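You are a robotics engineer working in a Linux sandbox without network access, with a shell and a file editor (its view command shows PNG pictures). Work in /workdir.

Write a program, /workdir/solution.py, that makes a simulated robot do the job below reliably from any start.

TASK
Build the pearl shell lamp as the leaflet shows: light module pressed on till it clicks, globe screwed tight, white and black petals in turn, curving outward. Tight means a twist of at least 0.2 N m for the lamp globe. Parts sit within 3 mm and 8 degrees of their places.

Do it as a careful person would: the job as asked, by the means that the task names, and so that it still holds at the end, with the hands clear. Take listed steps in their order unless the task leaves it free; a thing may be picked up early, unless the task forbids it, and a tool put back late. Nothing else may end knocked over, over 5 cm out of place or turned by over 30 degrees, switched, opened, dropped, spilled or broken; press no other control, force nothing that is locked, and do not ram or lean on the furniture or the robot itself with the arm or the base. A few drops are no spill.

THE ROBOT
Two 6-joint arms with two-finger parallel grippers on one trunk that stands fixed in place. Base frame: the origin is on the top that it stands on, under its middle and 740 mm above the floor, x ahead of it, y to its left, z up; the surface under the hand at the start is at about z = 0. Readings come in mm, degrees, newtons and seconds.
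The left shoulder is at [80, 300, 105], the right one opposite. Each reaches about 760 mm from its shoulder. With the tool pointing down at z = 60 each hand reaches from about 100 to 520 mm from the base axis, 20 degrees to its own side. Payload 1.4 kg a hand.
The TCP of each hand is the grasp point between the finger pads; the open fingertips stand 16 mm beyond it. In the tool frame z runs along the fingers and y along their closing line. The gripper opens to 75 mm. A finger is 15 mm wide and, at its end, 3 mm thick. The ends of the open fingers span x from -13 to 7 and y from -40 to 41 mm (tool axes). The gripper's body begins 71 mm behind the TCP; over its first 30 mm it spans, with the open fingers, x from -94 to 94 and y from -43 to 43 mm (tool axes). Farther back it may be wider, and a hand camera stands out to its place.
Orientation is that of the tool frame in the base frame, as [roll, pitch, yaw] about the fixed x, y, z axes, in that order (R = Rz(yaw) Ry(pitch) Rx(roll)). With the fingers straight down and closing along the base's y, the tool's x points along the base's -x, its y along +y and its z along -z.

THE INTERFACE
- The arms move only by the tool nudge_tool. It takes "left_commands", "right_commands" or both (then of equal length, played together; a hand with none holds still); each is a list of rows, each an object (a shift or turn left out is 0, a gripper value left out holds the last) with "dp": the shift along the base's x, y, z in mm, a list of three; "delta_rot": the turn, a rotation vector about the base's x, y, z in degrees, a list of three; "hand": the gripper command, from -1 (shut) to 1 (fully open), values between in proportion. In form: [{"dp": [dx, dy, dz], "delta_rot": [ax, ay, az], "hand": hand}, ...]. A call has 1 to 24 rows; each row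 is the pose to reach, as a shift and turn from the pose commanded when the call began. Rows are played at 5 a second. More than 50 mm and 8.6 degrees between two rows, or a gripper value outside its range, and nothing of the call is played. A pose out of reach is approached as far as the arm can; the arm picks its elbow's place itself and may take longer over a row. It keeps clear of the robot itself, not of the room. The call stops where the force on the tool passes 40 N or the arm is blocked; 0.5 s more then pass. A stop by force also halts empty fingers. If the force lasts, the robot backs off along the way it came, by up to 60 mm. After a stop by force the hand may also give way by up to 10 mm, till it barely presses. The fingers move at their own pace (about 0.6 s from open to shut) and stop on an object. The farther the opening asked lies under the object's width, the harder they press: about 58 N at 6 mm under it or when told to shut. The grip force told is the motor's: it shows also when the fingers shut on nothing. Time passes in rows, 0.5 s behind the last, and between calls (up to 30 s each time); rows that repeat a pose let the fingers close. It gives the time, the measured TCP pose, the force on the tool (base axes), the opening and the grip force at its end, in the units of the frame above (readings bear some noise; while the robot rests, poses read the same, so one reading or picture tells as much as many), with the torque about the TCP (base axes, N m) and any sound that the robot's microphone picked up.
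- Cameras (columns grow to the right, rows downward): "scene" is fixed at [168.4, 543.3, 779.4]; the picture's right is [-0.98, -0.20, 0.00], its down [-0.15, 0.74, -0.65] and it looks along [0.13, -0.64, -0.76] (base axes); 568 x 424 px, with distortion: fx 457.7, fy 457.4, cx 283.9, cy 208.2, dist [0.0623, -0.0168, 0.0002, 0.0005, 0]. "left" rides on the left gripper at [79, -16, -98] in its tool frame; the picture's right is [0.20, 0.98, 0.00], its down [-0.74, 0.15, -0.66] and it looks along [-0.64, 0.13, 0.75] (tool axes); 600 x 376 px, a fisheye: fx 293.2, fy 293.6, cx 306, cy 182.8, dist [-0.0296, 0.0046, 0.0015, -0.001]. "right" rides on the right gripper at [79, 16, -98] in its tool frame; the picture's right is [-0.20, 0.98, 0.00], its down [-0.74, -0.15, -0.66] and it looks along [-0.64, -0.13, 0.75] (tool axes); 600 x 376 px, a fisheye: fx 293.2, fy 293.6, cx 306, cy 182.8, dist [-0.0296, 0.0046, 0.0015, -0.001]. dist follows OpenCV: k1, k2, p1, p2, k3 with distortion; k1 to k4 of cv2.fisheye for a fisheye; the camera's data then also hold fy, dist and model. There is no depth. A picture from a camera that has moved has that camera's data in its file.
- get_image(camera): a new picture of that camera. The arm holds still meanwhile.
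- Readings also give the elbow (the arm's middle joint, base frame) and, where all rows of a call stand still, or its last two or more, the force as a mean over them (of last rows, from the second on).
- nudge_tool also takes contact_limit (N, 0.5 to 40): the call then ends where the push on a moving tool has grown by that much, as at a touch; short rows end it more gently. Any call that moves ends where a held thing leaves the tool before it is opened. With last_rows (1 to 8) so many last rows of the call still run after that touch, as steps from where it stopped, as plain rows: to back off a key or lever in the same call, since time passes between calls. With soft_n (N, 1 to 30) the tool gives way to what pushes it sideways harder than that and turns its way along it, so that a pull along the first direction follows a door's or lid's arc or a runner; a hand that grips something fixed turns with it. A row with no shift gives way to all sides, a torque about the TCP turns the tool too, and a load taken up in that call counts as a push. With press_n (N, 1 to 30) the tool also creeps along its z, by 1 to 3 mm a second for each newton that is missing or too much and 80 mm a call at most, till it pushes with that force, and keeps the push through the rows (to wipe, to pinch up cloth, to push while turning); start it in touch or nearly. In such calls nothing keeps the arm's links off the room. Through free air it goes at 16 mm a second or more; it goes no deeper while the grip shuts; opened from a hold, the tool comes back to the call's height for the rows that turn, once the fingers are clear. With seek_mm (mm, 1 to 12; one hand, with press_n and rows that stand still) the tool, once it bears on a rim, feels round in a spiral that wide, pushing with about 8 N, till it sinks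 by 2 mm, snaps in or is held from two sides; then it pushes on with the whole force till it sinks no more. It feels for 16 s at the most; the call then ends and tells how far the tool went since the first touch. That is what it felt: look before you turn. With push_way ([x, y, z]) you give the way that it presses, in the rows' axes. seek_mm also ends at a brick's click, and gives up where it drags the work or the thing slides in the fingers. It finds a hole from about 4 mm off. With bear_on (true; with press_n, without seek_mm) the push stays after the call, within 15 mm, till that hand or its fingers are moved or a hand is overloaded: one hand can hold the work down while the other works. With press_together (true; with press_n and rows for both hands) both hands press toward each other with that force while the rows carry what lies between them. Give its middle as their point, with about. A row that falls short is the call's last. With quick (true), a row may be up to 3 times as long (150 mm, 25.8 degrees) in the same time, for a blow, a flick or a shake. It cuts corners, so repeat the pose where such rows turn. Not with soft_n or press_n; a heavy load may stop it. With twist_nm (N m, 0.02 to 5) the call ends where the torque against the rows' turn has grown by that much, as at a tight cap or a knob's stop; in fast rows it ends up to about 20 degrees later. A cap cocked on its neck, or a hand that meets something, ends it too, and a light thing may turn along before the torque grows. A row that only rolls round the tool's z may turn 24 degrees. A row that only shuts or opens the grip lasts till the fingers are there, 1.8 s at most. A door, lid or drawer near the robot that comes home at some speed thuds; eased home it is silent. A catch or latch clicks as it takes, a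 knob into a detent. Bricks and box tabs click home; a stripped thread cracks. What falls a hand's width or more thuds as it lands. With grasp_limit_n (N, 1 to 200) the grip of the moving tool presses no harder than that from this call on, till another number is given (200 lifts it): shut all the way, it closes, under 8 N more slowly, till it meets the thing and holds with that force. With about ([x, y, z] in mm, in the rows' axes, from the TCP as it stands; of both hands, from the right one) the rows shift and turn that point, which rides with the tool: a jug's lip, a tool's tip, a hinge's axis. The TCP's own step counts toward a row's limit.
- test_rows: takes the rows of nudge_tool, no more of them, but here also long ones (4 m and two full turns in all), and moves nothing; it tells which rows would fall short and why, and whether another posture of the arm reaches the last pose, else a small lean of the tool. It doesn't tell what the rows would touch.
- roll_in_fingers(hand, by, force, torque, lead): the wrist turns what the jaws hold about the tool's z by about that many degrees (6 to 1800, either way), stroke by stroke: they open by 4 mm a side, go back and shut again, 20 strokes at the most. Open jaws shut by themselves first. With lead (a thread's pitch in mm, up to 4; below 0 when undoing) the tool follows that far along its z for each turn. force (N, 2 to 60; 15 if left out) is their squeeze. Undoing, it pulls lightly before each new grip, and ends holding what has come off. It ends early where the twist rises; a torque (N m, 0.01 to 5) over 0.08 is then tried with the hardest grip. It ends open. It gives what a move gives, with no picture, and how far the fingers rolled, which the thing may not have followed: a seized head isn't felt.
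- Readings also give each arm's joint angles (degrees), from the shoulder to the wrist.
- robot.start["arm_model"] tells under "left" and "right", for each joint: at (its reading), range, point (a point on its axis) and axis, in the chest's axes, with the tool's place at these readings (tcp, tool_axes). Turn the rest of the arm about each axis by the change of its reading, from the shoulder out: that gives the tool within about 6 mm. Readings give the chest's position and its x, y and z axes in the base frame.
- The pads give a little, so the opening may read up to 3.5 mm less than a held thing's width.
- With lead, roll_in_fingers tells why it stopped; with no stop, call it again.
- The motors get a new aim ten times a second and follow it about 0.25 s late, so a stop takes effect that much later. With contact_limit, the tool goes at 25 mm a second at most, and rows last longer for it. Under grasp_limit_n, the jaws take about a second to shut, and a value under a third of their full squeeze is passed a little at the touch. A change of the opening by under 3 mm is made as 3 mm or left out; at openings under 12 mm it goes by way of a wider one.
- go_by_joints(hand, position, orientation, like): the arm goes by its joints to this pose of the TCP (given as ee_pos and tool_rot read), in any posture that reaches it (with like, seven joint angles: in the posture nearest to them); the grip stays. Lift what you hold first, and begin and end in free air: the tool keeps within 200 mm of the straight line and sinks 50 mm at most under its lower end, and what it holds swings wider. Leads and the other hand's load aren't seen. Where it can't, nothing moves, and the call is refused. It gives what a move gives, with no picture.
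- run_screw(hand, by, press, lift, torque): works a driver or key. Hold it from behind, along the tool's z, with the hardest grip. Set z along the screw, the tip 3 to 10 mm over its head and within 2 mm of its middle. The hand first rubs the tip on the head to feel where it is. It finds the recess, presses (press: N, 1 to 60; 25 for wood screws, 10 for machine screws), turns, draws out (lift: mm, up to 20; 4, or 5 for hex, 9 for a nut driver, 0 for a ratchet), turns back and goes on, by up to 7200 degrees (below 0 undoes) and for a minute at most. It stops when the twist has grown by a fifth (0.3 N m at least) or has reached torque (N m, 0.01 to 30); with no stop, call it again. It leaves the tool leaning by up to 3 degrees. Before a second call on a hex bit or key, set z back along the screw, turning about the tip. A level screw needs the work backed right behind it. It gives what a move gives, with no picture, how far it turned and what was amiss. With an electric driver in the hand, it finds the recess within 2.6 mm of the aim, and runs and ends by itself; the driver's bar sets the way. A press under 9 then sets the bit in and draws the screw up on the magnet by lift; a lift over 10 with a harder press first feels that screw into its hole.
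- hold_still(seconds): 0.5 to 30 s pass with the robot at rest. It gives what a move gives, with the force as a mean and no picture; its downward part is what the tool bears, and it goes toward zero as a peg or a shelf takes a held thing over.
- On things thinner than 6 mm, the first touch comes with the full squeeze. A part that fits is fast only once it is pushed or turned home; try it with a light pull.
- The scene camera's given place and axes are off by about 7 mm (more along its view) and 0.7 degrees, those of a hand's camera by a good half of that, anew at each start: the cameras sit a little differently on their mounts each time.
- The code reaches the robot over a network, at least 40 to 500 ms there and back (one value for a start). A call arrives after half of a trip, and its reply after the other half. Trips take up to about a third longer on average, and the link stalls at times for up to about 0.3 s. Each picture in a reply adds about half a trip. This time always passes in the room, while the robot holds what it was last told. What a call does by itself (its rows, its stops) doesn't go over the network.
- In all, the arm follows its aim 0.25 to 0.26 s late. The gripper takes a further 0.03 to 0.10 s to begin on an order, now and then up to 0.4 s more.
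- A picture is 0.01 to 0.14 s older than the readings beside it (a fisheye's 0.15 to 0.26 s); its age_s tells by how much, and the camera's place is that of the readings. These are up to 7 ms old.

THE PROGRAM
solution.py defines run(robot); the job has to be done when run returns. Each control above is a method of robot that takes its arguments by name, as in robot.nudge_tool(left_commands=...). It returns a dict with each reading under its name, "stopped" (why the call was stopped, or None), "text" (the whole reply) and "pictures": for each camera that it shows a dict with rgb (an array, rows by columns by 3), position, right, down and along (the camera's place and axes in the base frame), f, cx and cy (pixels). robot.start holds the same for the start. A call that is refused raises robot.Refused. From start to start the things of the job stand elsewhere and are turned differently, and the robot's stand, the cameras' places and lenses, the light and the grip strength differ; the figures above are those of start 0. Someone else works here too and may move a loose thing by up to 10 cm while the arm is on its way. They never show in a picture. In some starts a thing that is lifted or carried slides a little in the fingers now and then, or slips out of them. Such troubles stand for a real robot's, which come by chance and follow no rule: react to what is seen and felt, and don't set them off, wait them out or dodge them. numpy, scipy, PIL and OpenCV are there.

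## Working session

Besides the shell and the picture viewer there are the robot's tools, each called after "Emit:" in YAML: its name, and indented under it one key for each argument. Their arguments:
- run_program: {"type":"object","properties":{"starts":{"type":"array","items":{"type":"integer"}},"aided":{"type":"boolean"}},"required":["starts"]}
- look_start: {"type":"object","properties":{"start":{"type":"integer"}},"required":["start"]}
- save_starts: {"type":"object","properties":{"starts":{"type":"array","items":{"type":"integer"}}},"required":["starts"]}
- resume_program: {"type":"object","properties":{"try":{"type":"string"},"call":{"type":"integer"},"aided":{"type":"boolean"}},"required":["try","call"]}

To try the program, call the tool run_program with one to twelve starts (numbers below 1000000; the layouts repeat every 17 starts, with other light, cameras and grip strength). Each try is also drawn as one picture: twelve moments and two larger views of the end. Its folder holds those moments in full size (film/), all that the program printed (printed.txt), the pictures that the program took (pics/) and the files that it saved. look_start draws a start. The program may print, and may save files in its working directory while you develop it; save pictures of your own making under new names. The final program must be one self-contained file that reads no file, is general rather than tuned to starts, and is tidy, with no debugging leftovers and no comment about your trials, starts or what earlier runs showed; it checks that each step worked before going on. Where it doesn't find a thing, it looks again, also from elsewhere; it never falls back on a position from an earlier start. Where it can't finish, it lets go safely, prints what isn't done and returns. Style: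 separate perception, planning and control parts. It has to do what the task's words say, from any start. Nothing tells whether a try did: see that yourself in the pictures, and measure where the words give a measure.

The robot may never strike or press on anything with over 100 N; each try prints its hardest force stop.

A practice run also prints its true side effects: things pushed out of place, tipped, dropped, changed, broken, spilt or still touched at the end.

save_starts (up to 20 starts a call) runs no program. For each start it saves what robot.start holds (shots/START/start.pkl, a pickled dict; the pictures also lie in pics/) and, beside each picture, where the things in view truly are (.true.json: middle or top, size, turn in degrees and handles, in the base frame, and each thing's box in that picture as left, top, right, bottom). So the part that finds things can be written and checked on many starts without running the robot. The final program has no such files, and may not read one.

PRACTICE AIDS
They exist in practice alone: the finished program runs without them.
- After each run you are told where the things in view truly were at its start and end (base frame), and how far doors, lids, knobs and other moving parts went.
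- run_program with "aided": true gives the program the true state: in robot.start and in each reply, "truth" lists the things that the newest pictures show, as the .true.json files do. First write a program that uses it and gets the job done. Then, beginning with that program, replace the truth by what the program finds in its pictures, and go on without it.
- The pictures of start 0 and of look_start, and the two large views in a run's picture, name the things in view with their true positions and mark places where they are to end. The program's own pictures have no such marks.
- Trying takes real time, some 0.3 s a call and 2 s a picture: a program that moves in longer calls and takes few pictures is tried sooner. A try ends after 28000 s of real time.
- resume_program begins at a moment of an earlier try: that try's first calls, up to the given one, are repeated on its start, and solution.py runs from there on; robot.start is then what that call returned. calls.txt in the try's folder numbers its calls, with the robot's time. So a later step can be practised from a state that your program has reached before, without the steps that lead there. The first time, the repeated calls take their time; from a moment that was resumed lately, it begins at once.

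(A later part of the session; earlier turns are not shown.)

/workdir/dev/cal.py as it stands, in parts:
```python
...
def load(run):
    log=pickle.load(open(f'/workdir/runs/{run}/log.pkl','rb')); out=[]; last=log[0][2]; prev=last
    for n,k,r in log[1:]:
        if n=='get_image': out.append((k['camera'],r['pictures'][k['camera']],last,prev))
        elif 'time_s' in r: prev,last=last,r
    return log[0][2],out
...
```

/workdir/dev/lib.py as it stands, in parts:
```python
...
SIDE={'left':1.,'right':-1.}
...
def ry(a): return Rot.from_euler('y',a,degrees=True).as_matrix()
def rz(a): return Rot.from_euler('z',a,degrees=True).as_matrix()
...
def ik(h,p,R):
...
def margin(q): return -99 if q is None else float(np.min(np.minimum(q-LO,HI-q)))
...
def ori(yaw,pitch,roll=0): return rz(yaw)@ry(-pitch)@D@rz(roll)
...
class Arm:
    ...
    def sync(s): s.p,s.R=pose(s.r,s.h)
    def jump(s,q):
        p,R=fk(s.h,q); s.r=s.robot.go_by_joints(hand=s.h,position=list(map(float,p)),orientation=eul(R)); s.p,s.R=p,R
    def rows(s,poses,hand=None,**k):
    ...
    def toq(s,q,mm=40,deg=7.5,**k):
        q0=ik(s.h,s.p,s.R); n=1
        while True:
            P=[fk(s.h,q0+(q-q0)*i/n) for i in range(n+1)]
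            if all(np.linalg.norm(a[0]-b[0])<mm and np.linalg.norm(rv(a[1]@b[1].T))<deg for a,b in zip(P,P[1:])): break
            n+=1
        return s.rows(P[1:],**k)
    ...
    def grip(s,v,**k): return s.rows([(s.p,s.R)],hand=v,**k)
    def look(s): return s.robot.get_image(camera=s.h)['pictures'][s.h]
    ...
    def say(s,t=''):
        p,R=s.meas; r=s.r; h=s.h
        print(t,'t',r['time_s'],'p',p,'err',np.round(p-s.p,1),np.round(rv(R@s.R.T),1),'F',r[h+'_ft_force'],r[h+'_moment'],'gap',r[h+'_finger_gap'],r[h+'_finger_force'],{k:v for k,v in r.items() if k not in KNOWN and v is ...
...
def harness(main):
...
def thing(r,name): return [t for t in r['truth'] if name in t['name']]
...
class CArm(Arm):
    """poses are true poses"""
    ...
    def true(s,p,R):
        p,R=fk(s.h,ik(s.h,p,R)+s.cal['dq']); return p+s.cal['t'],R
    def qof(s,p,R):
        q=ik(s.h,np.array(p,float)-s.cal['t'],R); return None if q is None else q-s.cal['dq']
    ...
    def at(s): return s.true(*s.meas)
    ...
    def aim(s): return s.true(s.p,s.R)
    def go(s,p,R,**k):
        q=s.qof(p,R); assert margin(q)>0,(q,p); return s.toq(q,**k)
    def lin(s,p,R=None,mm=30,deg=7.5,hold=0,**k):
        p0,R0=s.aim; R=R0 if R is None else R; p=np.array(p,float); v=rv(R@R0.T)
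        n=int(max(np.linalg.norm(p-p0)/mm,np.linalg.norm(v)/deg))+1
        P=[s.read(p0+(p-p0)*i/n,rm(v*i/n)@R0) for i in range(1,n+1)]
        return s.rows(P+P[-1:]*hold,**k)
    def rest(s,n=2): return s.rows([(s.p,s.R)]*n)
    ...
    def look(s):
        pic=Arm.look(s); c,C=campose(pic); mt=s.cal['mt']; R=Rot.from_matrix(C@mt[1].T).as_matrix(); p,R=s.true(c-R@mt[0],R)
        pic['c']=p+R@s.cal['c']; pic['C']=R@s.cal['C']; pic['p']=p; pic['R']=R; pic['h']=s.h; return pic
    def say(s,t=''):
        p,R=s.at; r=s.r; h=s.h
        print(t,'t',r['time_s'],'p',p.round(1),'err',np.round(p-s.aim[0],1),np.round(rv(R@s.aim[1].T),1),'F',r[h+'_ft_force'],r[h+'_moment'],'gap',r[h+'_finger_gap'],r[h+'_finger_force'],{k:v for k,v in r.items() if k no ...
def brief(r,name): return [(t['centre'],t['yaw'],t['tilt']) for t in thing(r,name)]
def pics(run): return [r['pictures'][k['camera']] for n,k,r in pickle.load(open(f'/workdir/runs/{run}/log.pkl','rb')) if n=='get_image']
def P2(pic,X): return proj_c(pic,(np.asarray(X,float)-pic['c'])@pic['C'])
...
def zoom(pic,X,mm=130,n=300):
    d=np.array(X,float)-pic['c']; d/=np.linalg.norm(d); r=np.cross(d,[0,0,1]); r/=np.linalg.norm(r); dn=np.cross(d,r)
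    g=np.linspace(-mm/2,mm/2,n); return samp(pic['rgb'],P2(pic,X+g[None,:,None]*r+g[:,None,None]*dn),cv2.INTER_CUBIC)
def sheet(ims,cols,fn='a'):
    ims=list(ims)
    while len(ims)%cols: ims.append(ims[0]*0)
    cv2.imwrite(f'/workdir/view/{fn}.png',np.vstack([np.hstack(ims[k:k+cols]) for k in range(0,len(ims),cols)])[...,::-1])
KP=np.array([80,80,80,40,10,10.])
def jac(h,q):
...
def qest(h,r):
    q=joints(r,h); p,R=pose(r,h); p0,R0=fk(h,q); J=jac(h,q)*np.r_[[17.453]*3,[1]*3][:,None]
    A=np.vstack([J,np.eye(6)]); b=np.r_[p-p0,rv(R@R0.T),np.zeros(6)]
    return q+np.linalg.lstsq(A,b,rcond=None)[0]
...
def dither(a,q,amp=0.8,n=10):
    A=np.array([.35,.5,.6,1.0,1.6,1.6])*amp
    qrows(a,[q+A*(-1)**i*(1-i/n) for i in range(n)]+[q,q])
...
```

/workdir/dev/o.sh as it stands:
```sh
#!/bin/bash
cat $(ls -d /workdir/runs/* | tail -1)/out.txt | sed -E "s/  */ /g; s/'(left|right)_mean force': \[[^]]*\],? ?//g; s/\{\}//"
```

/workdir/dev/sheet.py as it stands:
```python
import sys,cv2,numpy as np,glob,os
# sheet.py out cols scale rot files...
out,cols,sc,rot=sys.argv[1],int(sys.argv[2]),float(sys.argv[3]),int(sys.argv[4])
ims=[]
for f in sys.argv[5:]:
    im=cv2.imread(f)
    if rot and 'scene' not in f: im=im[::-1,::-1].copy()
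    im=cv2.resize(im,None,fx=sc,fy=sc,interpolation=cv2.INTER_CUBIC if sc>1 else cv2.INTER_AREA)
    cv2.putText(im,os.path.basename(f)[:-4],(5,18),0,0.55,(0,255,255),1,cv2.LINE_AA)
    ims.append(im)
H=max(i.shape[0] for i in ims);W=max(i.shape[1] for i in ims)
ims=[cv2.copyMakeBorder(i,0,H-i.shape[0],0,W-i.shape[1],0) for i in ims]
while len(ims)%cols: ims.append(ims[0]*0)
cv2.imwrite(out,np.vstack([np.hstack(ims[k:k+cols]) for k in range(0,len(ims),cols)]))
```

View /workdir/view/a.png

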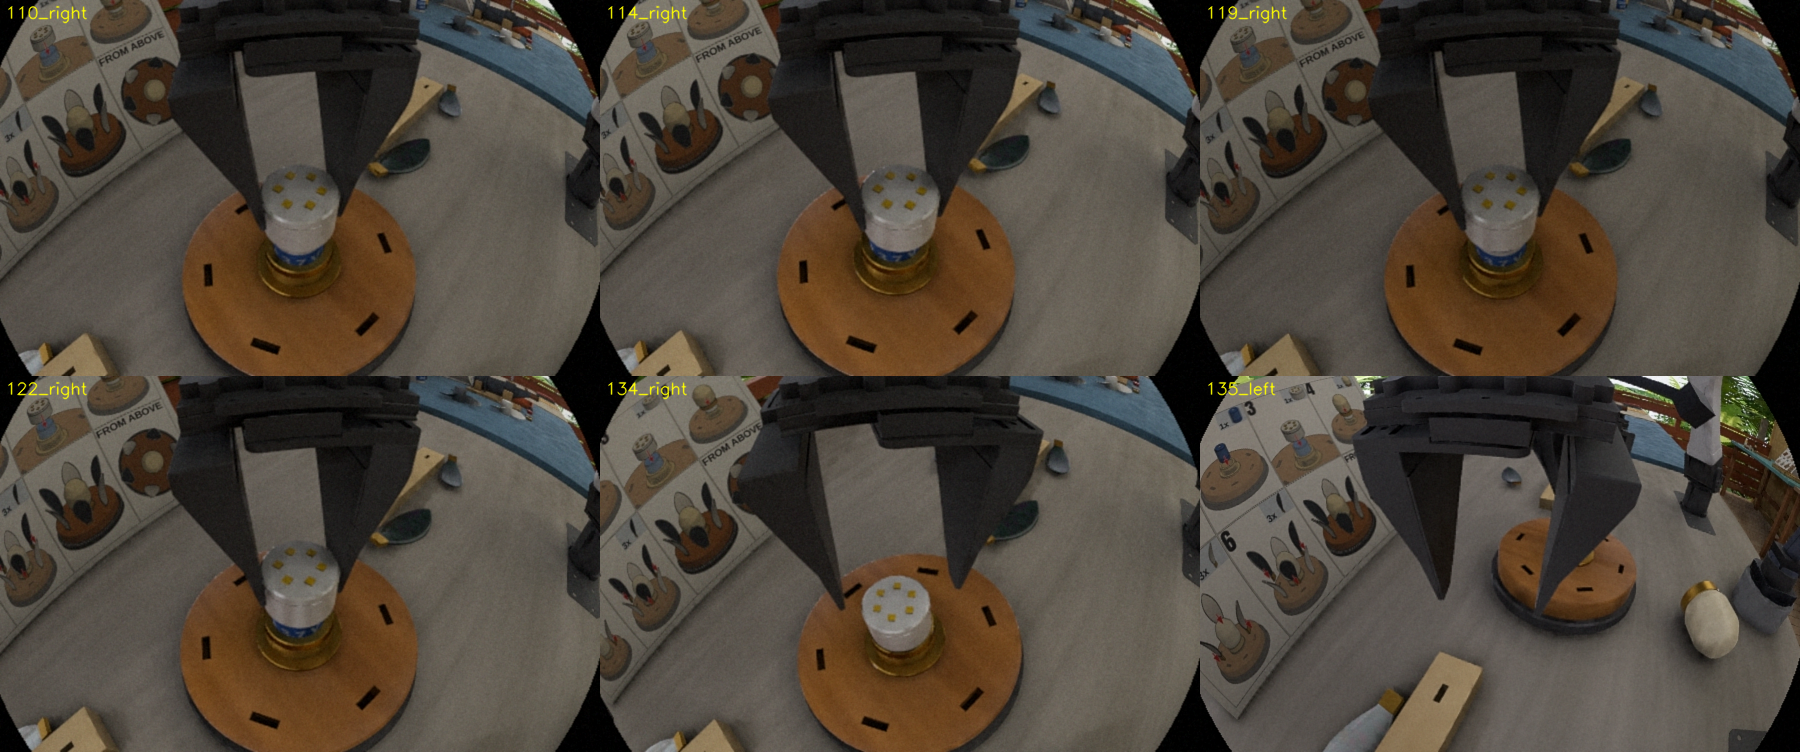

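```bash
cd /workdir; sed -i 's/KP=np.array(\[80,80,80,40,10,10.\])/KP=np.array([350,350,350,50,14,12.])/' dev/lib.py; cat > solution.py <<'E'
import sys; sys.path.insert(0,'/workdir/dev')
from lib import *
def main(robot):
    b=CArm(robot,'left'); a=CArm(robot,'right'); B=np.array([304.3,54,0.]); Z=np.array([0,0,1.])
    def T(n): print('     ',n,brief(a.r,n))
    def C(n): return np.array(thing(a.r,n)[0]['centre'])
    a.jump(a.q)
    R=ori(55,0,90); off=np.array([-0.3,-0.67,-9.85])
    p=B+95*Z-off+[1.5,-1.5,0]; q=a.qof(p,R); a.toq(q); dither(a,q); a.say('above'); T('module')
    a.rows([(a.p,a.R)]*3,press_n=10,seek_mm=4); a.say('seek'); T('module'); print(a.r['text'][-400:])
    a.sync(); a.rest(); a.say('rest'); T('module')
    for n in (15,20,25,30):
        a.rows([(a.p,a.R)]*8,press_n=n); a.say(n); T('module'); a.sync()
        if 'click' in a.r['text']: break
    try: a.jump(qest('right',a.r)); a.say('jump'); T('module')
    except robot.Refused as e: print(e)
    a.grip(0.5); a.say('open'); T('module'); a.lin(a.aim[0]+25*Z,ori(55,10,90)); T('module'); a.look()
run=harness(main)
E
```

```text
(no output)
```

Emit:
resume_program:
  try: "015_start30"
  call: 63
  aided: true

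```text
start 30: the program ran to its end; ended at 137 s after 13 calls; force stops 0; side effects: none; picture: runs/017_start30/film.png
truly, at the start (base frame, mm): lamp base middle [305.0, 54.0, 31.0], turned 174.0 degrees; lamp battery middle [284.0, 215.0, 20.0], turned 153.0 degrees; white shell petal middle [224.0, 383.0, 10.0], turned -22.0 degrees; white shell petal middle [424.0, 452.0, 10.0], turned -48.0 degrees; white shell petal middle [402.0, 309.0, 10.0], turned 171.0 degrees; black shell petal middle [461.0, -212.0, 10.0], turned 29.0 degrees; black shell petal middle [319.0, -314.0, 10.0], turned -163.0 degrees; black shell petal middle [317.0, -126.0, 10.0], turned -12.0 degrees; light module middle [199.0, -139.0, 12.0], turned 4.0 degrees; lamp globe middle [127.0, 92.0, 29.0], turned 127.0 degrees; leaflet middle [632.0, 174.0, 133.0], turned -86.0 degrees; polished half shell middle [670.0, -350.0, 6.0], turned -90.0 degrees; polished half shell middle [610.0, -500.0, 6.0], turned -20.0 degrees
truly, at the end (base frame, mm): lamp base middle [305.0, 54.0, 31.0], turned 174.0 degrees; white shell petal middle [224.0, 383.0, 10.0], turned -22.0 degrees; white shell petal middle [424.0, 452.0, 10.0], turned -48.0 degrees; white shell petal middle [402.0, 309.0, 10.0], turned 171.0 degrees; black shell petal middle [461.0, -212.0, 10.0], turned 29.0 degrees; black shell petal middle [319.0, -314.0, 10.0], turned -163.0 degrees; black shell petal middle [317.0, -126.0, 10.0], turned -12.0 degrees; light module middle [305.0, 54.0, 75.0], turned -86.0 degrees; lamp globe middle [127.0, 92.0, 29.0], turned 127.0 degrees; leaflet middle [632.0, 174.0, 133.0], turned -86.0 degrees
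```

```bash
cd /workdir; dev/o.sh | cut -c1-360
```

```text
above t 109.8 p [306.6 52.9 105.6] err [ 0.5 -0.3 0.7] [-0. -0.1 0.2] F [1.7, 2.5, 2.5] [-0.01, 0.02, 0.0] gap 35.1 57.0 
 module [([306.0, 53.0, 96.0], -80.0, 1)]
stopped: stopped in row 3 (right hand): it sank and bears again, or is held from two sides; the commanded pose is now the measured one
seek t 120.5 p [303.4 54. 84.9] err [0. 0. 0.] [0. 0. 0.] F [0.5, 0.0, 4.0] [-0.1, 0.0, 0.01] gap 35.1 56.8 {'stopped': 'stopped in row 3 (right hand): it sank and bears again, or is held from two sides; the commanded pose is now the measured one', 'the right tool went since the first touch': [-0.8, 1.3, -16.4], 'stopped in row 3 (right hand)': 'it sank and 
 module [([304.0, 54.0, 76.0], -81.0, 3)]
, 79.3]
right_elbow: [166.0, -170.2, 324.1]
right joints allow a turn about the tool's z of: [30.0, -60.0]
the right tool went since the first touch: [-0.8, 1.3, -16.4]
chest position: [0.1, -0.1, 105.3]
chest axes: [[1.0, 0.0, 0.0001], [0.0, 1.0, 0.0], [-0.0001, 0.0, 1.0]]
stopped in row 3 (right hand): it sank and bears again, or is held from two sides; the commanded pose is now the measured one
rest t 121.9 p [303.5 54.1 85. ] err [0.1 0.1 0.1] [ 0.1 -0. 0. ] F [1.4, 0.2, 3.9] [-0.11, -0.01, 0.0] gap 35.1 57.2 
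 module [([304.0, 54.0, 76.0], -81.0, 3)]
15 t 124.5 p [302.9 54.3 82.7] err [-0.5 0.3 -2.2] [ 0.4 -0. -0. ] F [2.3, -1.2, 15.6] [-0.25, 0.03, 0.0] gap 35.1 57.5 
 module [([304.0, 54.0, 75.0], -81.0, 4)]
20 t 127.1 p [302.9 53.9 82.1] err [-0. -0.4 -0.6] [ 0.4 0.1 -0.1] F [2.9, -1.2, 19.3] [-0.38, 0.08, -0.03] gap 35.1 56.7 
 module [([304.0, 54.0, 75.0], -81.0, 4)]
25 t 129.6 p [301.9 53.3 79.6] err [-1. -0.6 -2.5] [-0.1 0.2 -0. ] F [1.9, -4.5, 25.3] [-0.46, 0.06, -0.04] gap 35.1 56.1 
 module [([304.0, 54.0, 75.0], -81.0, 4)]
30 t 132.2 p [301.3 53.2 74.7] err [-0.5 -0. -4.9] [ 0. 0.1 -0.1] F [2.3, -5.3, 29.0] [-0.5, 0.05, -0.02] gap 35.1 57.6 
 module [([304.0, 54.0, 75.0], -81.0, 4)]
jump t 133.3 p [302.7 54.3 82.7] err [1.3 1.1 8. ] [ 1. -0.4 -0.1] F [2.2, -1.4, 14.2] [-0.25, 0.02, 0.01] gap 35.1 56.6 
 module [([304.0, 54.0, 75.0], -81.0, 4)]
open t 134.7 p [300.9 53.6 77.1] err [-0.5 0.3 2.3] [ 0.3 0.2 -0. ] F [0.1, -1.5, 1.5] [-0.01, 0.02, 0.01] gap 56.1 0.1 
 module [([305.0, 54.0, 75.0], -86.0, 0)]
 module [([305.0, 54.0, 75.0], -86.0, 0)]
```

```bash
cd /workdir; cat > solution.py <<'E'
import sys; sys.path.insert(0,'/workdir/dev')
from lib import *
def main(robot):
    b=CArm(robot,'left'); a=CArm(robot,'right'); B=np.array([304.8,54,0.]); Z=np.array([0,0,1.])
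    def T(n): print('     ',n,brief(a.r,n))
    def C(n): return np.array(thing(a.r,n)[0]['centre'])
    print(robot.start['truth'])
    a.jump(a.q)
    R=ori(55,0,90)
    a.go(B+115*Z,R); a.grip(-1); q=a.qof(B+107*Z,R); a.toq(q); dither(a,q); a.say('above'); T('module')
    for i in range(14):
        a.lin(a.aim[0]-2.5*Z,hold=1); a.say(i); T('module')
        if 'click' in a.r['text'] or a.r['stopped']: print(a.r['text'][-300:]); break
    a.look()
    a.go(B+115*Z,R); T('module'); a.look()
run=harness(main)
E
```

```text
(no output)
```

Emit:
resume_program:
  try: "017_start30"
  call: 76
  aided: true

```text
start 30: the program ran to its end; ended at 167 s after 22 calls; force stops 0; side effects: none; picture: runs/018_start30/film.png
truly, at the start (base frame, mm): lamp base middle [305.0, 54.0, 31.0], turned 174.0 degrees; lamp battery middle [284.0, 215.0, 20.0], turned 153.0 degrees; white shell petal middle [224.0, 383.0, 10.0], turned -22.0 degrees; white shell petal middle [424.0, 452.0, 10.0], turned -48.0 degrees; white shell petal middle [402.0, 309.0, 10.0], turned 171.0 degrees; black shell petal middle [461.0, -212.0, 10.0], turned 29.0 degrees; black shell petal middle [319.0, -314.0, 10.0], turned -163.0 degrees; black shell petal middle [317.0, -126.0, 10.0], turned -12.0 degrees; light module middle [199.0, -139.0, 12.0], turned 4.0 degrees; lamp globe middle [127.0, 92.0, 29.0], turned 127.0 degrees; leaflet middle [632.0, 174.0, 133.0], turned -86.0 degrees; polished half shell middle [670.0, -350.0, 6.0], turned -90.0 degrees; polished half shell middle [610.0, -500.0, 6.0], turned -20.0 degrees
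truly, at the end (base frame, mm): lamp base middle [305.0, 54.0, 31.0], turned 174.0 degrees; white shell petal middle [224.0, 383.0, 10.0], turned -22.0 degrees; white shell petal middle [424.0, 452.0, 10.0], turned -48.0 degrees; white shell petal middle [402.0, 309.0, 10.0], turned 171.0 degrees; black shell petal middle [461.0, -212.0, 10.0], turned 29.0 degrees; black shell petal middle [319.0, -314.0, 10.0], turned -163.0 degrees; black shell petal middle [317.0, -126.0, 10.0], turned -12.0 degrees; light module middle [305.0, 54.0, 74.0], turned -86.0 degrees; lamp globe middle [127.0, 92.0, 29.0], turned 127.0 degrees; leaflet middle [632.0, 174.0, 133.0], turned -86.0 degrees
```

```bash
cd /workdir; dev/o.sh | cut -c1-660; tail -3 runs/017_start30/calls.txt
```

```text
[{'name': 'lamp base', 'centre': [305.0, 54.0, 31.0], 'size': [172.0, 172.0, 62.0], 'yaw': 174.0, 'tilt': 0, 'foot_top_z': [0.0, 62.0]}, {'name': 'white shell petal', 'centre': [224.0, 383.0, 10.0], 'size': [42.0, 31.0, 98.0], 'yaw': -22.0, 'tilt': 108, 'foot_top_z': [-20.0, 39.0]}, {'name': 'white shell petal', 'centre': [424.0, 452.0, 10.0], 'size': [42.0, 31.0, 98.0], 'yaw': -48.0, 'tilt': 108, 'foot_top_z': [-20.0, 39.0]}, {'name': 'white shell petal', 'centre': [402.0, 309.0, 10.0], 'size': [42.0, 31.0, 98.0], 'yaw': 171.0, 'tilt': 108, 'foot_top_z': [-20.0, 39.0]}, {'name': 'black shell petal', 'centre': [461.0, -212.0, 10.0], 'size': [42.0, 31.0
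above t 145.2 p [304.8 53.5 105.6] err [-0. -0.5 -1.4] [-0.1 0.1 -0. ] F [4.4, 5.4, 2.1] [-0.04, 0.0, 0.0] gap 0.0 42.9 
 module [([304.0, 54.0, 75.0], -85.0, 0)]
0 t 146.5 p [304.1 52.6 103.8] err [-0.7 -1.4 -0.7] [-0.2 0.3 -0. ] F [5.7, 5.9, 4.3] [-0.02, 0.0, -0.01] gap 0.0 42.4 
 module [([304.0, 54.0, 75.0], -85.0, 0)]
1 t 147.8 p [303.8 52.6 103.2] err [-1. -1.4 1.2] [0. 0.2 0.1] F [4.7, 4.5, 6.4] [-0.06, -0.04, 0.0] gap 0.0 42.4 
 module [([304.0, 54.0, 75.0], -85.0, 0)]
2 t 149.3 p [303.7 52.7 102.7] err [-1.1 -1.3 3.2] [ 0.3 0. -0. ] F [5.0, 3.7, 9.5] [-0.04, 0.01, 0.01] gap 0.0 42.9 
 module [([304.0, 54.0, 75.0], -85.0, 0)]
3 t 150.6 p [303.7 52.9 102. ] err [-1.1 -1.1 5. ] [ 0.5 0. -0. ] F [3.1, 1.7, 11.7] [-0.1, -0.01, 0.0] gap 0.0 42.6 
 module [([304.0, 54.0, 75.0], -85.0, 1)]
4 t 152.0 p [303.4 52.8 101.1] err [-1.4 -1.2 6.6] [ 0.9 0.1 -0.1] F [3.4, 3.2, 15.2] [-0.09, -0.06, -0.03] gap 0.0 42.4 
 module [([304.0, 54.0, 75.0], -85.0, 1)]
5 t 153.3 p [303.3 53. 100.7] err [-1.5 -1. 8.7] [ 0.9 0.1 -0.1] F [1.3, -1.9, 14.1] [-0.1, -0.05, -0.04] gap 0.0 43.1 
 module [([304.0, 54.0, 75.0], -85.0, 1)]
6 t 154.7 p [303.8 52.6 99.7] err [-1. -1.4 10.2] [ 1. -0. -0.2] F [3.6, -1.0, 19.0] [-0.09, -0.02, -0.05] gap 0.0 42.3 {'heard': 'snap'}
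 module [([305.0, 54.0, 74.0], -86.0, 0)]
7 t 156.1 p [303.7 52.9 99.4] err [-1.1 -1.1 12.4] [ 1. -0. -0.1] F [-1.1, -5.1, 17.4] [0.01, -0.07, -0.01] gap 0.0 42.8 
 module [([305.0, 54.0, 74.0], -86.0, 0)]
8 t 157.4 p [303.7 52.4 98.9] err [-1.1 -1.6 14.4] [ 1.3 -0.2 -0.2] F [2.2, -4.1, 21.9] [-0.05, -0.01, -0.04] gap 0.0 42.2 
 module [([305.0, 54.0, 74.0], -86.0, 0)]
9 t 158.7 p [302.5 52. 97.1] err [-2.3 -2. 15.1] [ 1.2 0. -0.2] F [1.5, -6.1, 24.5] [-0.03, -0.06, -0.07] gap 0.0 42.5 
 module [([305.0, 54.0, 74.0], -86.0, 0)]
10 t 160.1 p [302.5 51.5 95.9] err [-2.3 -2.5 16.4] [ 1.3 0. -0.3] F [3.7, -4.3, 26.5] [-0.06, -0.04, -0.02] gap 0.0 42.7 
 module [([305.0, 54.0, 74.0], -86.0, 0)]
11 t 161.4 p [302.2 51.7 93.7] err [-2.6 -2.3 16.7] [ 1.3 0. -0.3] F [3.7, -4.7, 26.9] [-0.06, -0.09, -0.01] gap 0.0 42.5 
 module [([305.0, 54.0, 74.0], -86.0, 0)]
12 t 162.8 p [301.8 51.6 92. ] err [-3. -2.4 17.5] [ 1.5 -0.1 -0.2] F [4.1, -3.8, 30.1] [-0.04, -0.07, -0.05] gap 0.0 43.0 
 module [([305.0, 54.0, 74.0], -86.0, 0)]
13 t 164.1 p [301.7 51.6 91.6] err [-3.1 -2.4 19.6] [ 1.6 -0.1 -0.2] F [5.3, -4.1, 33.4] [-0.04, -0.13, -0.03] gap 0.0 42.6 
 module [([305.0, 54.0, 74.0], -86.0, 0)]
 module [([305.0, 54.0, 74.0], -86.0, 0)]
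74 134.7 s nudge_tool
75 135.9 s nudge_tool
76 136.3 s get_image
```

```bash
cd /workdir
cd dev; cat > t1.py <<'E'
from lib import *
P=pics('010_start30'); G=np.array([127,92,29.]); ims=[]
for p in P:
    d=G-p['c']; uv=P2(p,G)
    if np.linalg.norm(d)<200 and 0<uv[1]<170 and 50<uv[0]<550: ims.append(zoom(p,G,110,330)); print(d.round())
sheet(ims[:8],4)
E
python3 t1.py
```

```text
[  94.  -28. -109.]
[ -11. -105.  -89.]
[-70. -91. -80.]
[  89.  -30. -114.]
[102. -50. -95.]
[-95. -81. -77.]
```

View /workdir/view/a.png

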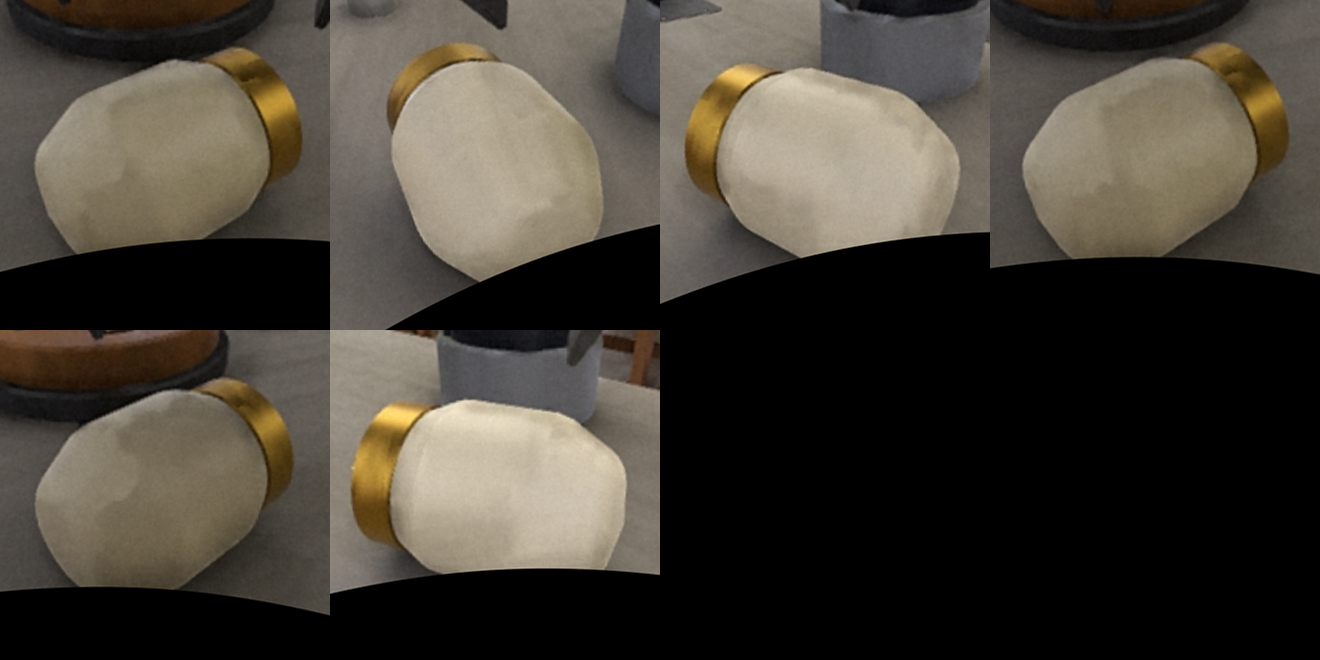

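```bash
cd /workdir/dev; python3 - <<'E'
import json,glob,numpy as np
for s in range(17):
    T={}
    for f in glob.glob(f'/workdir/shots/{s}/pics/*.true.json'):
        d=json.load(open(f)); d=d['things'] if isinstance(d,dict) else d
        for t in d: T[(t['name'],tuple(t.get('centre',t.get('middle'))))]=t
    if s==0: print([t for k,t in T.items() if 'globe' in k[0] or 'leaflet' in k[0]])
    g=[t for k,t in T.items() if 'globe' in k[0]]; l=[t for k,t in T.items() if 'leaflet' in k[0]]
    far=max((t['centre'] for k,t in T.items() if 'petal' in k[0] or 'globe' in k[0] or 'module' in k[0] or 'battery' in k[0]),key=lambda c:c[0])
    print(s,[(t['centre'],t['yaw'],t['tilt']) for t in g+l],far)
E
cat petfit.py | head -60
```

```text
[{'name': 'lamp globe', 'centre': [180.0, -343.0, 29.0], 'size': [58.0, 58.0, 78.0], 'yaw': 123.0, 'tilt': 90, 'foot_top_z': [0.0, 58.0]}, {'name': 'leaflet', 'centre': [657.0, -65.0, 133.0], 'size': [420.0, 193.0, 265.0], 'yaw': -95.0, 'tilt': 0, 'foot_top_z': [0.0, 265.0], 'box': [-16, 134, 205, 481]}]
0 [([180.0, -343.0, 29.0], 123.0, 90), ([657.0, -65.0, 133.0], -95.0, 0)] [443.0, 154.0, 20.0]
1 [([105.0, 77.0, 29.0], -58.0, 90), ([644.0, 93.0, 133.0], -85.0, 0)] [510.0, -221.0, 12.0]
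2 [([341.0, -69.0, 29.0], 88.0, 90), ([597.0, 82.0, 133.0], -86.0, 0)] [482.0, -205.0, 10.0]
3 [([241.0, -251.0, 29.0], -159.0, 90), ([634.0, 198.0, 133.0], -83.0, 0)] [565.0, -113.0, 12.0]
4 [([416.0, -69.0, 29.0], 8.0, 90), ([616.0, -19.0, 133.0], -89.0, 0)] [501.0, -415.0, 10.0]
5 [([318.0, -346.0, 29.0], -73.0, 90), ([664.0, 128.0, 133.0], -90.0, 0)] [494.0, -252.0, 10.0]
6 [([231.0, -76.0, 29.0], 98.0, 90), ([650.0, 80.0, 133.0], -95.0, 0)] [496.0, 235.0, 20.0]
7 [([479.0, 51.0, 29.0], 112.0, 90), ([658.0, 116.0, 133.0], -86.0, 0)] [515.0, -443.0, 10.0]
8 [([191.0, 158.0, 29.0], -133.0, 90), ([616.0, 333.0, 133.0], -89.0, 0)] [480.0, -91.0, 10.0]
9 [([238.0, -136.0, 29.0], 158.0, 90), ([636.0, 368.0, 133.0], -83.0, 0)] [473.0, -88.0, 10.0]
10 [([124.0, -497.0, 29.0], -174.0, 90), ([632.0, -185.0, 133.0], -90.0, 0)] [485.0, -548.0, 10.0]
11 [([491.0, 52.0, 29.0], -3.0, 90), ([610.0, 394.0, 133.0], -102.0, 0)] [491.0, 52.0, 29.0]
12 [([179.0, -152.0, 29.0], -74.0, 90), ([602.0, 113.0, 133.0], -94.0, 0)] [470.0, -200.0, 12.0]
13 [([127.0, 92.0, 29.0], 127.0, 90), ([632.0, 174.0, 133.0], -86.0, 0)] [461.0, -212.0, 10.0]
14 [([185.0, -214.0, 29.0], 43.0, 90), ([618.0, 63.0, 133.0], -83.0, 0)] [422.0, 20.0, 10.0]
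15 [([497.0, -184.0, 29.0], 79.0, 90), ([588.0, 151.0, 133.0], -95.0, 0)] [497.0, -184.0, 29.0]
16 [([207.0, 251.0, 29.0], -17.0, 90), ([606.0, 373.0, 133.0], -90.0, 0)] [452.0, 113.0, 10.0]
from lib import *
from scipy.optimize import least_squares
from scipy.interpolate import CubicSpline
np.set_printoptions(precision=1,suppress=True,linewidth=200)
P=pics('010_start30')[:13]; T=np.array([224,383,10.])
N=480; MM=150
obs=[]; vis=[]
for p in P:
    d=T-p['c']; d/=np.linalg.norm(d); r=np.cross(d,[0,0,1]); r/=np.linalg.norm(r); dn=np.cross(d,r)
    im=cv2.GaussianBlur(zoom(p,T,MM,N),(0,0),1.2).astype(float); s=im.sum(2)+1
    valid=cv2.erode((s>60).astype(np.uint8),np.ones((15,15),np.uint8))>0
    tab=((im[...,0]-im[...,2])/s>0.26)
    bl=(im[...,2]-im[...,0])/s>-0.014
    m=((tab|bl)&(s>100)).astype(np.uint8); m=cv2.morphologyEx(m,cv2.MORPH_OPEN,np.ones((5,5),np.uint8)); m=cv2.morphologyEx(m,cv2.MORPH_CLOSE,np.ones((9,9),np.uint8))
    n,L,st,ce=cv2.connectedComponentsWithStats(m); i=L[N//2+20,N//2] or L[N//2,N//2]
    gm=np.where(cv2.dilate((L==i).astype(np.uint8),np.ones((25,25),np.uint8))>0,cv2.GC_PR_BGD,cv2.GC_BGD).astype(np.uint8); gm[L==i]=cv2.GC_PR_FGD; gm[cv2.erode((L==i).astype(np.uint8),np.ones((11,11),np.uint8))>0]=cv2.GC_FGD
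    cv2.grabCut(im.astype(np.uint8),gm,None,np.zeros((1,65)),np.zeros((1,65)),3,cv2.GC_INIT_WITH_MASK); M=((gm==1)|(gm==3)).astype(np.uint8)
    c=max(cv2.findContours(M,0,1)[0],key=len)[:,0]; c=c[valid[c[:,1],c[:,0]]][::4]
    t=cv2.morphologyEx((tab&(M>0)).astype(np.uint8),cv2.MORPH_OPEN,np.ones((5,5),np.uint8)); ct=max(cv2.findContours(t,0,1)[0],key=len)[:,0][::3]
    obs.append((p['c'],np.array([r,dn,d]),np.linalg.norm(T-p['c']),c.astype(float),ct.astype(float),im.astype(np.uint8)))
U=np.array([0,.12,.28,.45,.62,.78,.9,.97,1]); u=np.r_[np.linspace(0,.9,13),.94,.97,1]
def shape(x):
    tw,tt,tl,L,cup,th=x[:6]; w=CubicSpline(U,x[6:15])(u); y=CubicSpline([0,.25,.5,.75,1],x[15:20])(u); z=tl+(L-tl)*u
    a=np.linspace(-1,1,5); S=np.stack([np.stack([w[:,None]*a,y[:,None]+cup*(w[:,None]/21)**2*a*a+s*th/2,z[:,None]+0*a],-1) for s in (-1,1)],1).reshape(len(u),-1,3)
    tab=np.array([[i*tw/2,j*tt/2,k*tl] for i in(-1,1) for j in(-1,1) for k in(0,1)])
    return tab,S
DIR=np.array([[np.cos(a),np.sin(a)] for a in np.arange(90)*np.pi/45])
def sd(pts,Q): return ((pts@DIR.T)-(Q@DIR.T).max(0)).max(1)
def view(x,k):
    tab,S=shape(x); R=rz(x[23])@rx(x[24])@rz(x[25]); c,A,dist,*_=obs[k]
    def pr(X):
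        Y=((X-[0,13.5,49])@R.T+x[20:23]-c)@A.T; return (Y[...,:2]/Y[...,2:]*dist+x[26+2*k:28+2*k]+MM/2)/MM*(N-1)
    return pr(tab),pr(S)
def f(x):
    o=[]
    for k,ob in enumerate(obs):
        tab,S=view(x,k); d=[sd(ob[3],tab)]+[sd(ob[3],S[i:i+2].reshape(-1,2)) for i in range(len(u)-1)]
        o+=[np.min(d,0),sd(ob[4],tab)]
    return np.concatenate(o+[x[26:]*1.0,(x[20:23]-T)*.3,[(x[3]-98)*10,x[25]*3,(x[24]-108)*10,(x[5]-3)*2]])
best=None
for yaw in (-22,158):
    x=np.r_[15,4,16,98,3,3,7,12,18,21,20,16,10,5,1,0,2,8,16,27,T,yaw,108,0,np.zeros(2*len(obs))]
    if best is None or np.abs(f(x)).mean()<np.abs(f(best)).mean(): best=x
s=least_squares(f,best,loss='soft_l1',f_scale=1,max_nfev=25); x=s.x
print('tab w,t,l,L,cup,th',x[:6],'\nw',x[6:15],'\ny',x[15:20],'\npose',x[20:26],'\nshift',x[26:],np.median(np.abs(s.fun)))
tab,S=shape(x); print(np.c_[S[:,0,2],S[:,4,0],(S[:,2,1]+S[:,7,1])/2,(S[:,4,1]+S[:,9,1])/2].T)
np.save('petal.npy',x); ims=[]
for k,ob in enumerate(obs):
    tab,S=view(x,k); m=np.zeros((N,N),np.uint8)
    for Q in [tab]+[S[i:i+2].reshape(-1,2) for i in range(len(u)-1)]: cv2.fillConvexPoly(m,cv2.convexHull(Q.round().astype(np.int32)),1)
    im=ob[5].copy(); cv2.drawContours(im,cv2.findContours(m,0,1)[0],-1,(255,0,0),1)
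    for q in ob[3].astype(int): im[q[1],q[0]]=(0,255,0)
    ims.append(im[110:390,30:450])
sheet(ims[:12],4)
```

```bash
cd /workdir; cat >> dev/lib.py <<'E'
def T4(p,R=np.eye(3)):
    T=np.eye(4); T[:3,:3]=R; T[:3,3]=p; return T
inv=np.linalg.inv
def PR(T): return T[:3,3].copy(),T[:3,:3].copy()
def frame(z,y): z=np.array(z,float); y=np.array(y,float); return np.c_[np.cross(y,z),y,z]
def meet(h1,G1s,h2,G2s,centre,n=3000,seed=0):
    rng=np.random.default_rng(seed); best=(-999,)
    def sc(T,G1,G2):
        m=min(margin(ik(h,*PR(T@G@T4([0,0,-d])))) for h,G in ((h1,G1),(h2,G2)) for d in (0,60))
        return min(m,25)-np.linalg.norm(T[:3,3]-centre)/20
    for i in range(n):
        G1=G1s[rng.integers(len(G1s))]; G2=G2s[rng.integers(len(G2s))]
        R=ori(-SIDE[h1]*rng.uniform(20,100),rng.uniform(20,70),rng.uniform(-180,180))@G1[:3,:3].T
        T=T4(centre+rng.normal(0,20,3),R); s=sc(T,G1,G2)
        if s>best[0]: best=(s,T,G1,G2)
    return best
E
cat > solution.py <<'E'
import sys; sys.path.insert(0,'/workdir/dev')
from lib import *
def main(robot):
    L=CArm(robot,'left'); Rr=CArm(robot,'right'); B=np.array([304.8,54,0.]); Z=np.array([0,0,1.])
    def T(a,n='globe'): print('     ',n,brief(a.r,n))
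    def C(a,n='globe'): return np.array(thing(a.r,n)[0]['centre'])
    a,b=Rr,L
    a.jump(a.q); b.jump(b.q); b.go([350,280,130],ori(-30,20))
    d=np.array([np.cos(np.radians(127)),np.sin(np.radians(127)),0]); O=T4(np.array([127,92,29.])-39*d,frame(d,Z))
    G1=T4([0,6,31],frame([0,-1,0],[1,0,0]))
    if G1[2,0]<0: G1=G1@T4([0,0,0],rz(180))
    G1=G1@T4([0,0,6])@T4([0,0,0],ry(15))@T4([0,0,-6])
    print(G1,[a.qof(*PR(O@G1@T4([0,0,-k]))) for k in (0,70)])
    G2=T4([0,0,60],frame([0,0,-1],[1,0,0]))
    if G2[1,0]<0: G2=G2@T4([0,0,0],rz(180))
    s,H,_,_=meet('right',[G1],'left',[G2],np.array([330,-20,210.])); print(s,H,a.qof(*PR(H@G1)),b.qof(*PR(H@G2)))
    a.go(*PR(T4(75*Z)@O@G1),hand=1); a.look(); a.lin(*PR(O@G1),mm=15,hold=2); a.say('at'); a.look(); a.grip(-1,grasp_limit_n=30); a.say('grip'); T(a)
    a.lin(a.aim[0]+100*Z); a.go(*PR(H@G1)); a.rest(); a.say('H'); T(a); print((H@[0,0,39,1])); a.look()
    b.go(*PR(H@G2@T4([0,0,-70])),hand=1); b.rest(); b.say('pre'); b.look(); a.look()
    b.lin(*PR(H@G2),mm=10,hold=2); b.say('in'); b.look(); a.look()
    b.grip(-1,grasp_limit_n=200); b.say('grip'); T(b)
    a.grip(1); a.say('open'); T(a); a.lin(*PR(H@G1@T4([0,0,-70]))); a.say('back'); T(a); a.look(); b.look()
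    a.go([330,-170,110],ori(70,15))
    b.go(B+162*Z,ori(-45,15)); b.rest(); b.say('above'); T(b); b.look()
run=harness(main)
E
tail -1 runs/018_start30/calls.txt; python3 - <<'E'
import sys; sys.path.insert(0,'/workdir/dev')
from lib import *
Z=np.array([0,0,1.])
d=np.array([np.cos(np.radians(127)),np.sin(np.radians(127)),0]); O=T4(np.array([127,92,29.])-39*d,frame(d,Z))
G1=T4([0,6,31],frame([0,-1,0],[1,0,0]))
if G1[2,0]<0: G1=G1@T4([0,0,0],rz(180))
G1=G1@T4([0,0,6])@T4([0,0,0],ry(15))@T4([0,0,-6])
print(G1.round(2),[ik(h,*PR(T4(k*Z)@O@G1)) for k in (0,70) for h in SIDE], ik('left',np.array([305,54,162.]),ori(-45,15)))
E
```

```text
98 166.7 s get_image
[[ 0.   -1.    0.   -0.  ]
 [ 0.26  0.   -0.97  5.8 ]
 [ 0.97  0.    0.26 29.45]
 [ 0.    0.    0.    1.  ]] [array([ 66.37008317,  17.12724522, 110.39737572,  67.08645347,
        86.56883723,  12.9300747 ]), array([ 68.54192129,  17.12500542, 109.9848843 ,  44.91093638,
        77.25686863, 122.43434437]), array([66.37008317, 12.92256613, 99.19640688, 82.4921014 , 86.56883723,
       12.9300747 ]), array([ 68.54192129,  13.02596725,  98.68371054,  60.31114831,
        77.25686863, 122.43434437])] [45.11687393 12.90908088 80.99665926 71.09428966 90.03024918  0.11289155]
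```

```bash
cd /workdir; sed -i 's/if G1\[2,0\]<0: G1/if G1[2,0]>0: G1/; s/ry(15))@T4(\[0,0,-6\])/ry(-15))@T4([0,0,-6])/' solution.py
```

```text
(no output)
```

Emit:
resume_program:
  try: "018_start30"
  call: 98
  aided: true

```text
start 30: the program ran to its end; ended at 216 s after 28 calls; force stops 0; side effects: lamp globe is still touched; picture: runs/019_start30/film.png
truly, at the start (base frame, mm): lamp base middle [305.0, 54.0, 31.0], turned 174.0 degrees; lamp battery middle [284.0, 215.0, 20.0], turned 153.0 degrees; white shell petal middle [224.0, 383.0, 10.0], turned -22.0 degrees; white shell petal middle [424.0, 452.0, 10.0], turned -48.0 degrees; white shell petal middle [402.0, 309.0, 10.0], turned 171.0 degrees; black shell petal middle [461.0, -212.0, 10.0], turned 29.0 degrees; black shell petal middle [319.0, -314.0, 10.0], turned -163.0 degrees; black shell petal middle [317.0, -126.0, 10.0], turned -12.0 degrees; light module middle [199.0, -139.0, 12.0], turned 4.0 degrees; lamp globe middle [127.0, 92.0, 29.0], turned 127.0 degrees; leaflet middle [632.0, 174.0, 133.0], turned -86.0 degrees; polished half shell middle [670.0, -350.0, 6.0], turned -90.0 degrees; polished half shell middle [610.0, -500.0, 6.0], turned -20.0 degrees
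truly, at the end (base frame, mm): lamp base middle [305.0, 54.0, 31.0], turned 174.0 degrees; white shell petal middle [224.0, 383.0, 10.0], turned -22.0 degrees; white shell petal middle [424.0, 452.0, 10.0], turned -48.0 degrees; white shell petal middle [402.0, 309.0, 10.0], turned 171.0 degrees; black shell petal middle [461.0, -212.0, 10.0], turned 29.0 degrees; black shell petal middle [319.0, -314.0, 10.0], turned -163.0 degrees; black shell petal middle [317.0, -126.0, 10.0], turned -12.0 degrees; light module middle [305.0, 54.0, 74.0], turned -86.0 degrees; lamp globe middle [308.0, 47.0, 148.0], turned 149.0 degrees; leaflet middle [632.0, 174.0, 133.0], turned -86.0 degrees; polished half shell middle [670.0, -350.0, 6.0], turned -90.0 degrees; polished half shell middle [610.0, -500.0, 6.0], turned -20.0 degrees
```

```bash
cd /workdir; dev/o.sh | cut -c1-360; r=$(ls -d runs/* | tail -1); python3 dev/sheet.py view/a.png 3 0.8 1 $(ls $r/pics/*.png | tail -9) 
```

```text
[[ 0. 1. 0. 0. ]
 [-0.26 0. -0.97 5.8 ]
 [-0.97 0. 0.26 29.45]
 [ 0. 0. 0. 1. ]] [array([ 80.37, 25.77, 91.72, 50.65, 79.58, -52.29]), array([ 78.38, 21.16, 82.74, 64.62, 79.23, -54.29])]
24.449484701951057 [[ -0.58 -0.81 -0.05 338.07]
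 [ 0.35 -0.3 0.89 -21.94]
 [ -0.73 0.5 0.46 202.76]
 [ 0. 0. 0. 1. ]] [ 63.64 -12.21 121.79 2.87 117.59 -46.74] [ 19.18 -1.34 109.69 31.97 33.71 78.85]
at t 180.4 p [132.3 84.1 37.2] err [-0.4 -0.2 2.4] [-0.3 -0.4 -0.5] F [-0.5, 0.3, 1.8] [-0.09, 0.01, -0.08] gap 75.0 0.2 
grip t 183.2 p [132.6 83.6 36. ] err [-0.1 -0.8 1.2] [-0.5 -0.4 -0.5] F [0.1, -2.9, 0.3] [-0.03, -0.03, -0.05] gap 57.0 25.2 
 globe [([123.0, 97.0, 29.0], 36.0, 90)]
H t 189.3 p [331.6 3.2 211.4] err [-0.4 0.8 -7.9] [-1.5 0.6 0.8] F [2.4, 3.3, 0.9] [-0.06, 0.08, 0.07] gap 55.8 27.4 
 globe [([331.0, 22.0, 216.0], -153.0, 66)]
[336.23 12.59 220.8 1. ]
pre t 194.9 p [331.4 94.1 260.8] err [-0.6 0.9 -2.1] [ 0.7 -0.1 0.1] F [-1.5, 0.2, -0.4] [0.03, -0.01, 0.01] gap 74.4 0.1 
in t 199.1 p [332.3 31.4 232.3] err [-2.9 0.2 1.7] [ 0. 0.1 -0.7] F [-1.6, 2.4, 0.8] [-0.02, 0.04, -0.05] gap 74.4 0.7 
grip t 202.3 p [332.2 31.6 229.5] err [-3. 0.4 -1. ] [ 0.2 0.6 -0.3] F [2.9, 1.5, 1.5] [0.05, 0.1, -0.11] gap 55.5 57.0 
 globe [([336.0, 17.0, 220.0], -154.0, 66)]
open t 203.6 p [333.9 1. 214.7] err [ 1.9 -1.4 -4.6] [-1. -0.1 -0. ] F [0.4, 1.3, -0.4] [-0.16, 0.03, -0.03] gap 74.7 0.0 
 globe [([337.0, 17.0, 220.0], -154.0, 66)]
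back t 205.2 p [278.2 -28.4 246.2] err [0.3 5.8 1.7] [ 1. -0.7 1.2] F [1.0, 1.9, 1.7] [0.03, -0.04, 0.08] gap 74.7 0.0 
 globe [([337.0, 17.0, 220.0], -154.0, 66)]
above t 214.8 p [304. 53.9 163.5] err [-0.8 -0.1 1.5] [-0.7 0.2 0.3] F [-3.7, 4.6, 0.2] [-0.1, -0.03, 0.0] gap 55.5 56.1 
 globe [([308.0, 47.0, 148.0], 149.0, 11)]
```

View /workdir/view/a.png

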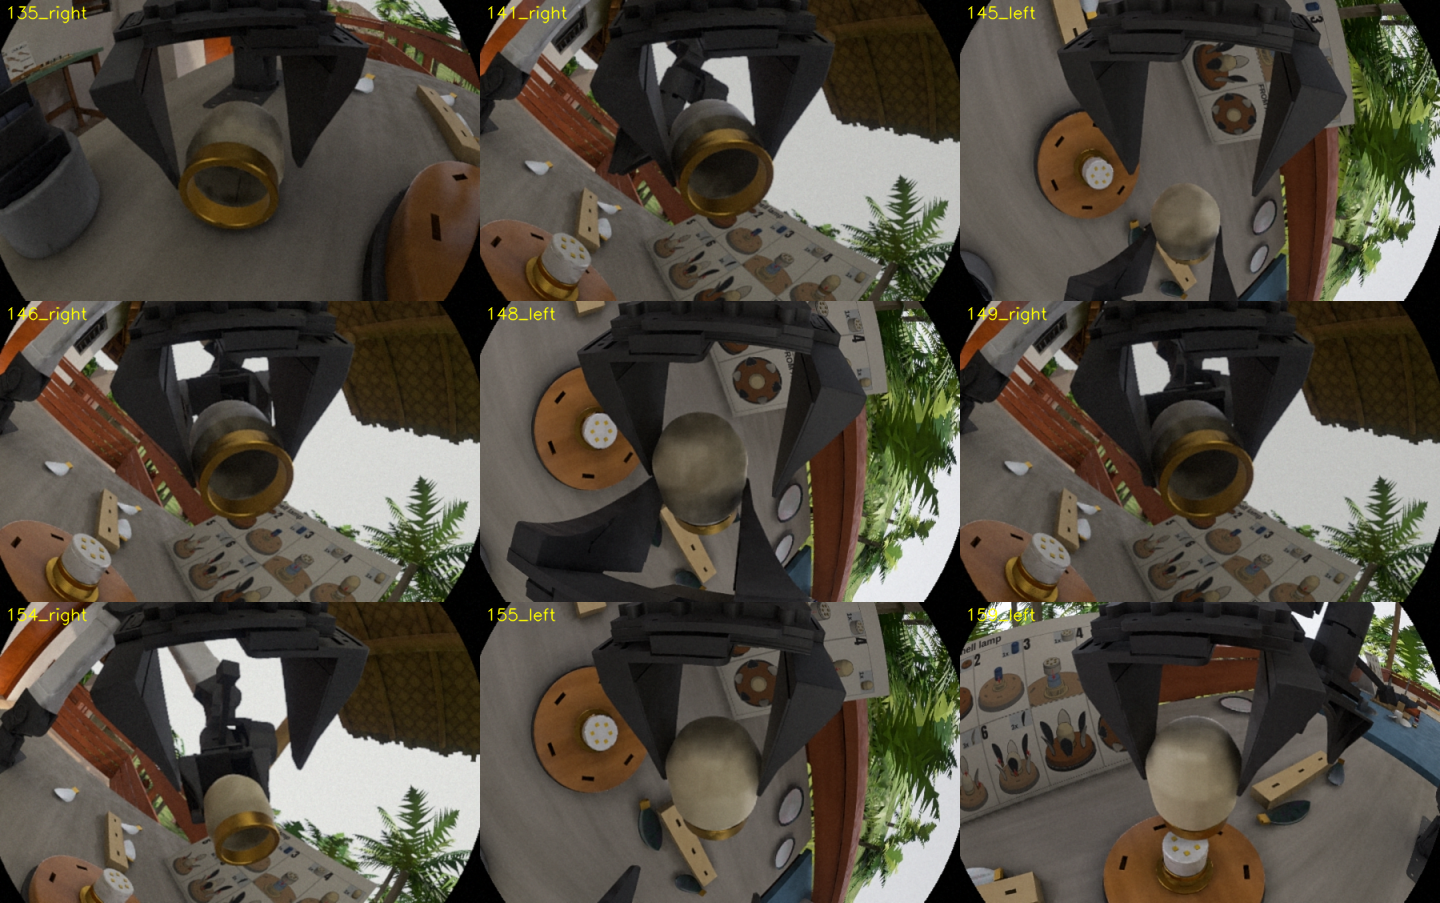

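```bash
cd /workdir; tail -1 runs/019_start30/calls.txt; cat > solution.py <<'E'
import sys; sys.path.insert(0,'/workdir/dev')
from lib import *
def main(robot):
    a=CArm(robot,'left'); B=np.array([304.8,54,0.]); Z=np.array([0,0,1.])
    def T(n='globe'): print('     ',n,brief(a.r,n),brief(a.r,'base'))
    def C(n='globe'): return np.array(thing(a.r,n)[0]['centre'])
    a.jump(a.q); R=ori(-45,4)
    q=a.qof(B+145*Z,R); a.toq(q); dither(a,q); a.say('above'); T(); off=C()-a.at[0]
    q=a.qof(B+129*Z-off,R); a.toq(q); dither(a,q); a.say('above'); T(); a.look()
    for i in range(8):
        a.lin(a.aim[0]-5*Z,mm=3,hold=2); a.say(i); T()
        if a.at[0][2]-a.aim[0][2]>4.5: break
    a.look()
    a.rows([(a.p,a.R)]*3,press_n=6,seek_mm=4); a.say('seek'); T(); a.sync(); a.look()
    a.grip(1); a.say('open'); T(); a.look()
    q=a.qof(C()+21*Z+[-1.7,3.2,0],ori(-45,0)); a.toq(q); dither(a,q); a.say('regrip')
    for i in range(5):
        a.r=robot.roll_in_fingers(hand='left',by=180,force=15,torque=0.3,lead=2); a.say('roll'); T()
        if a.r['stopped']: break
    a.look()
run=harness(main)
E
```

```text
126 215.2 s get_image
```

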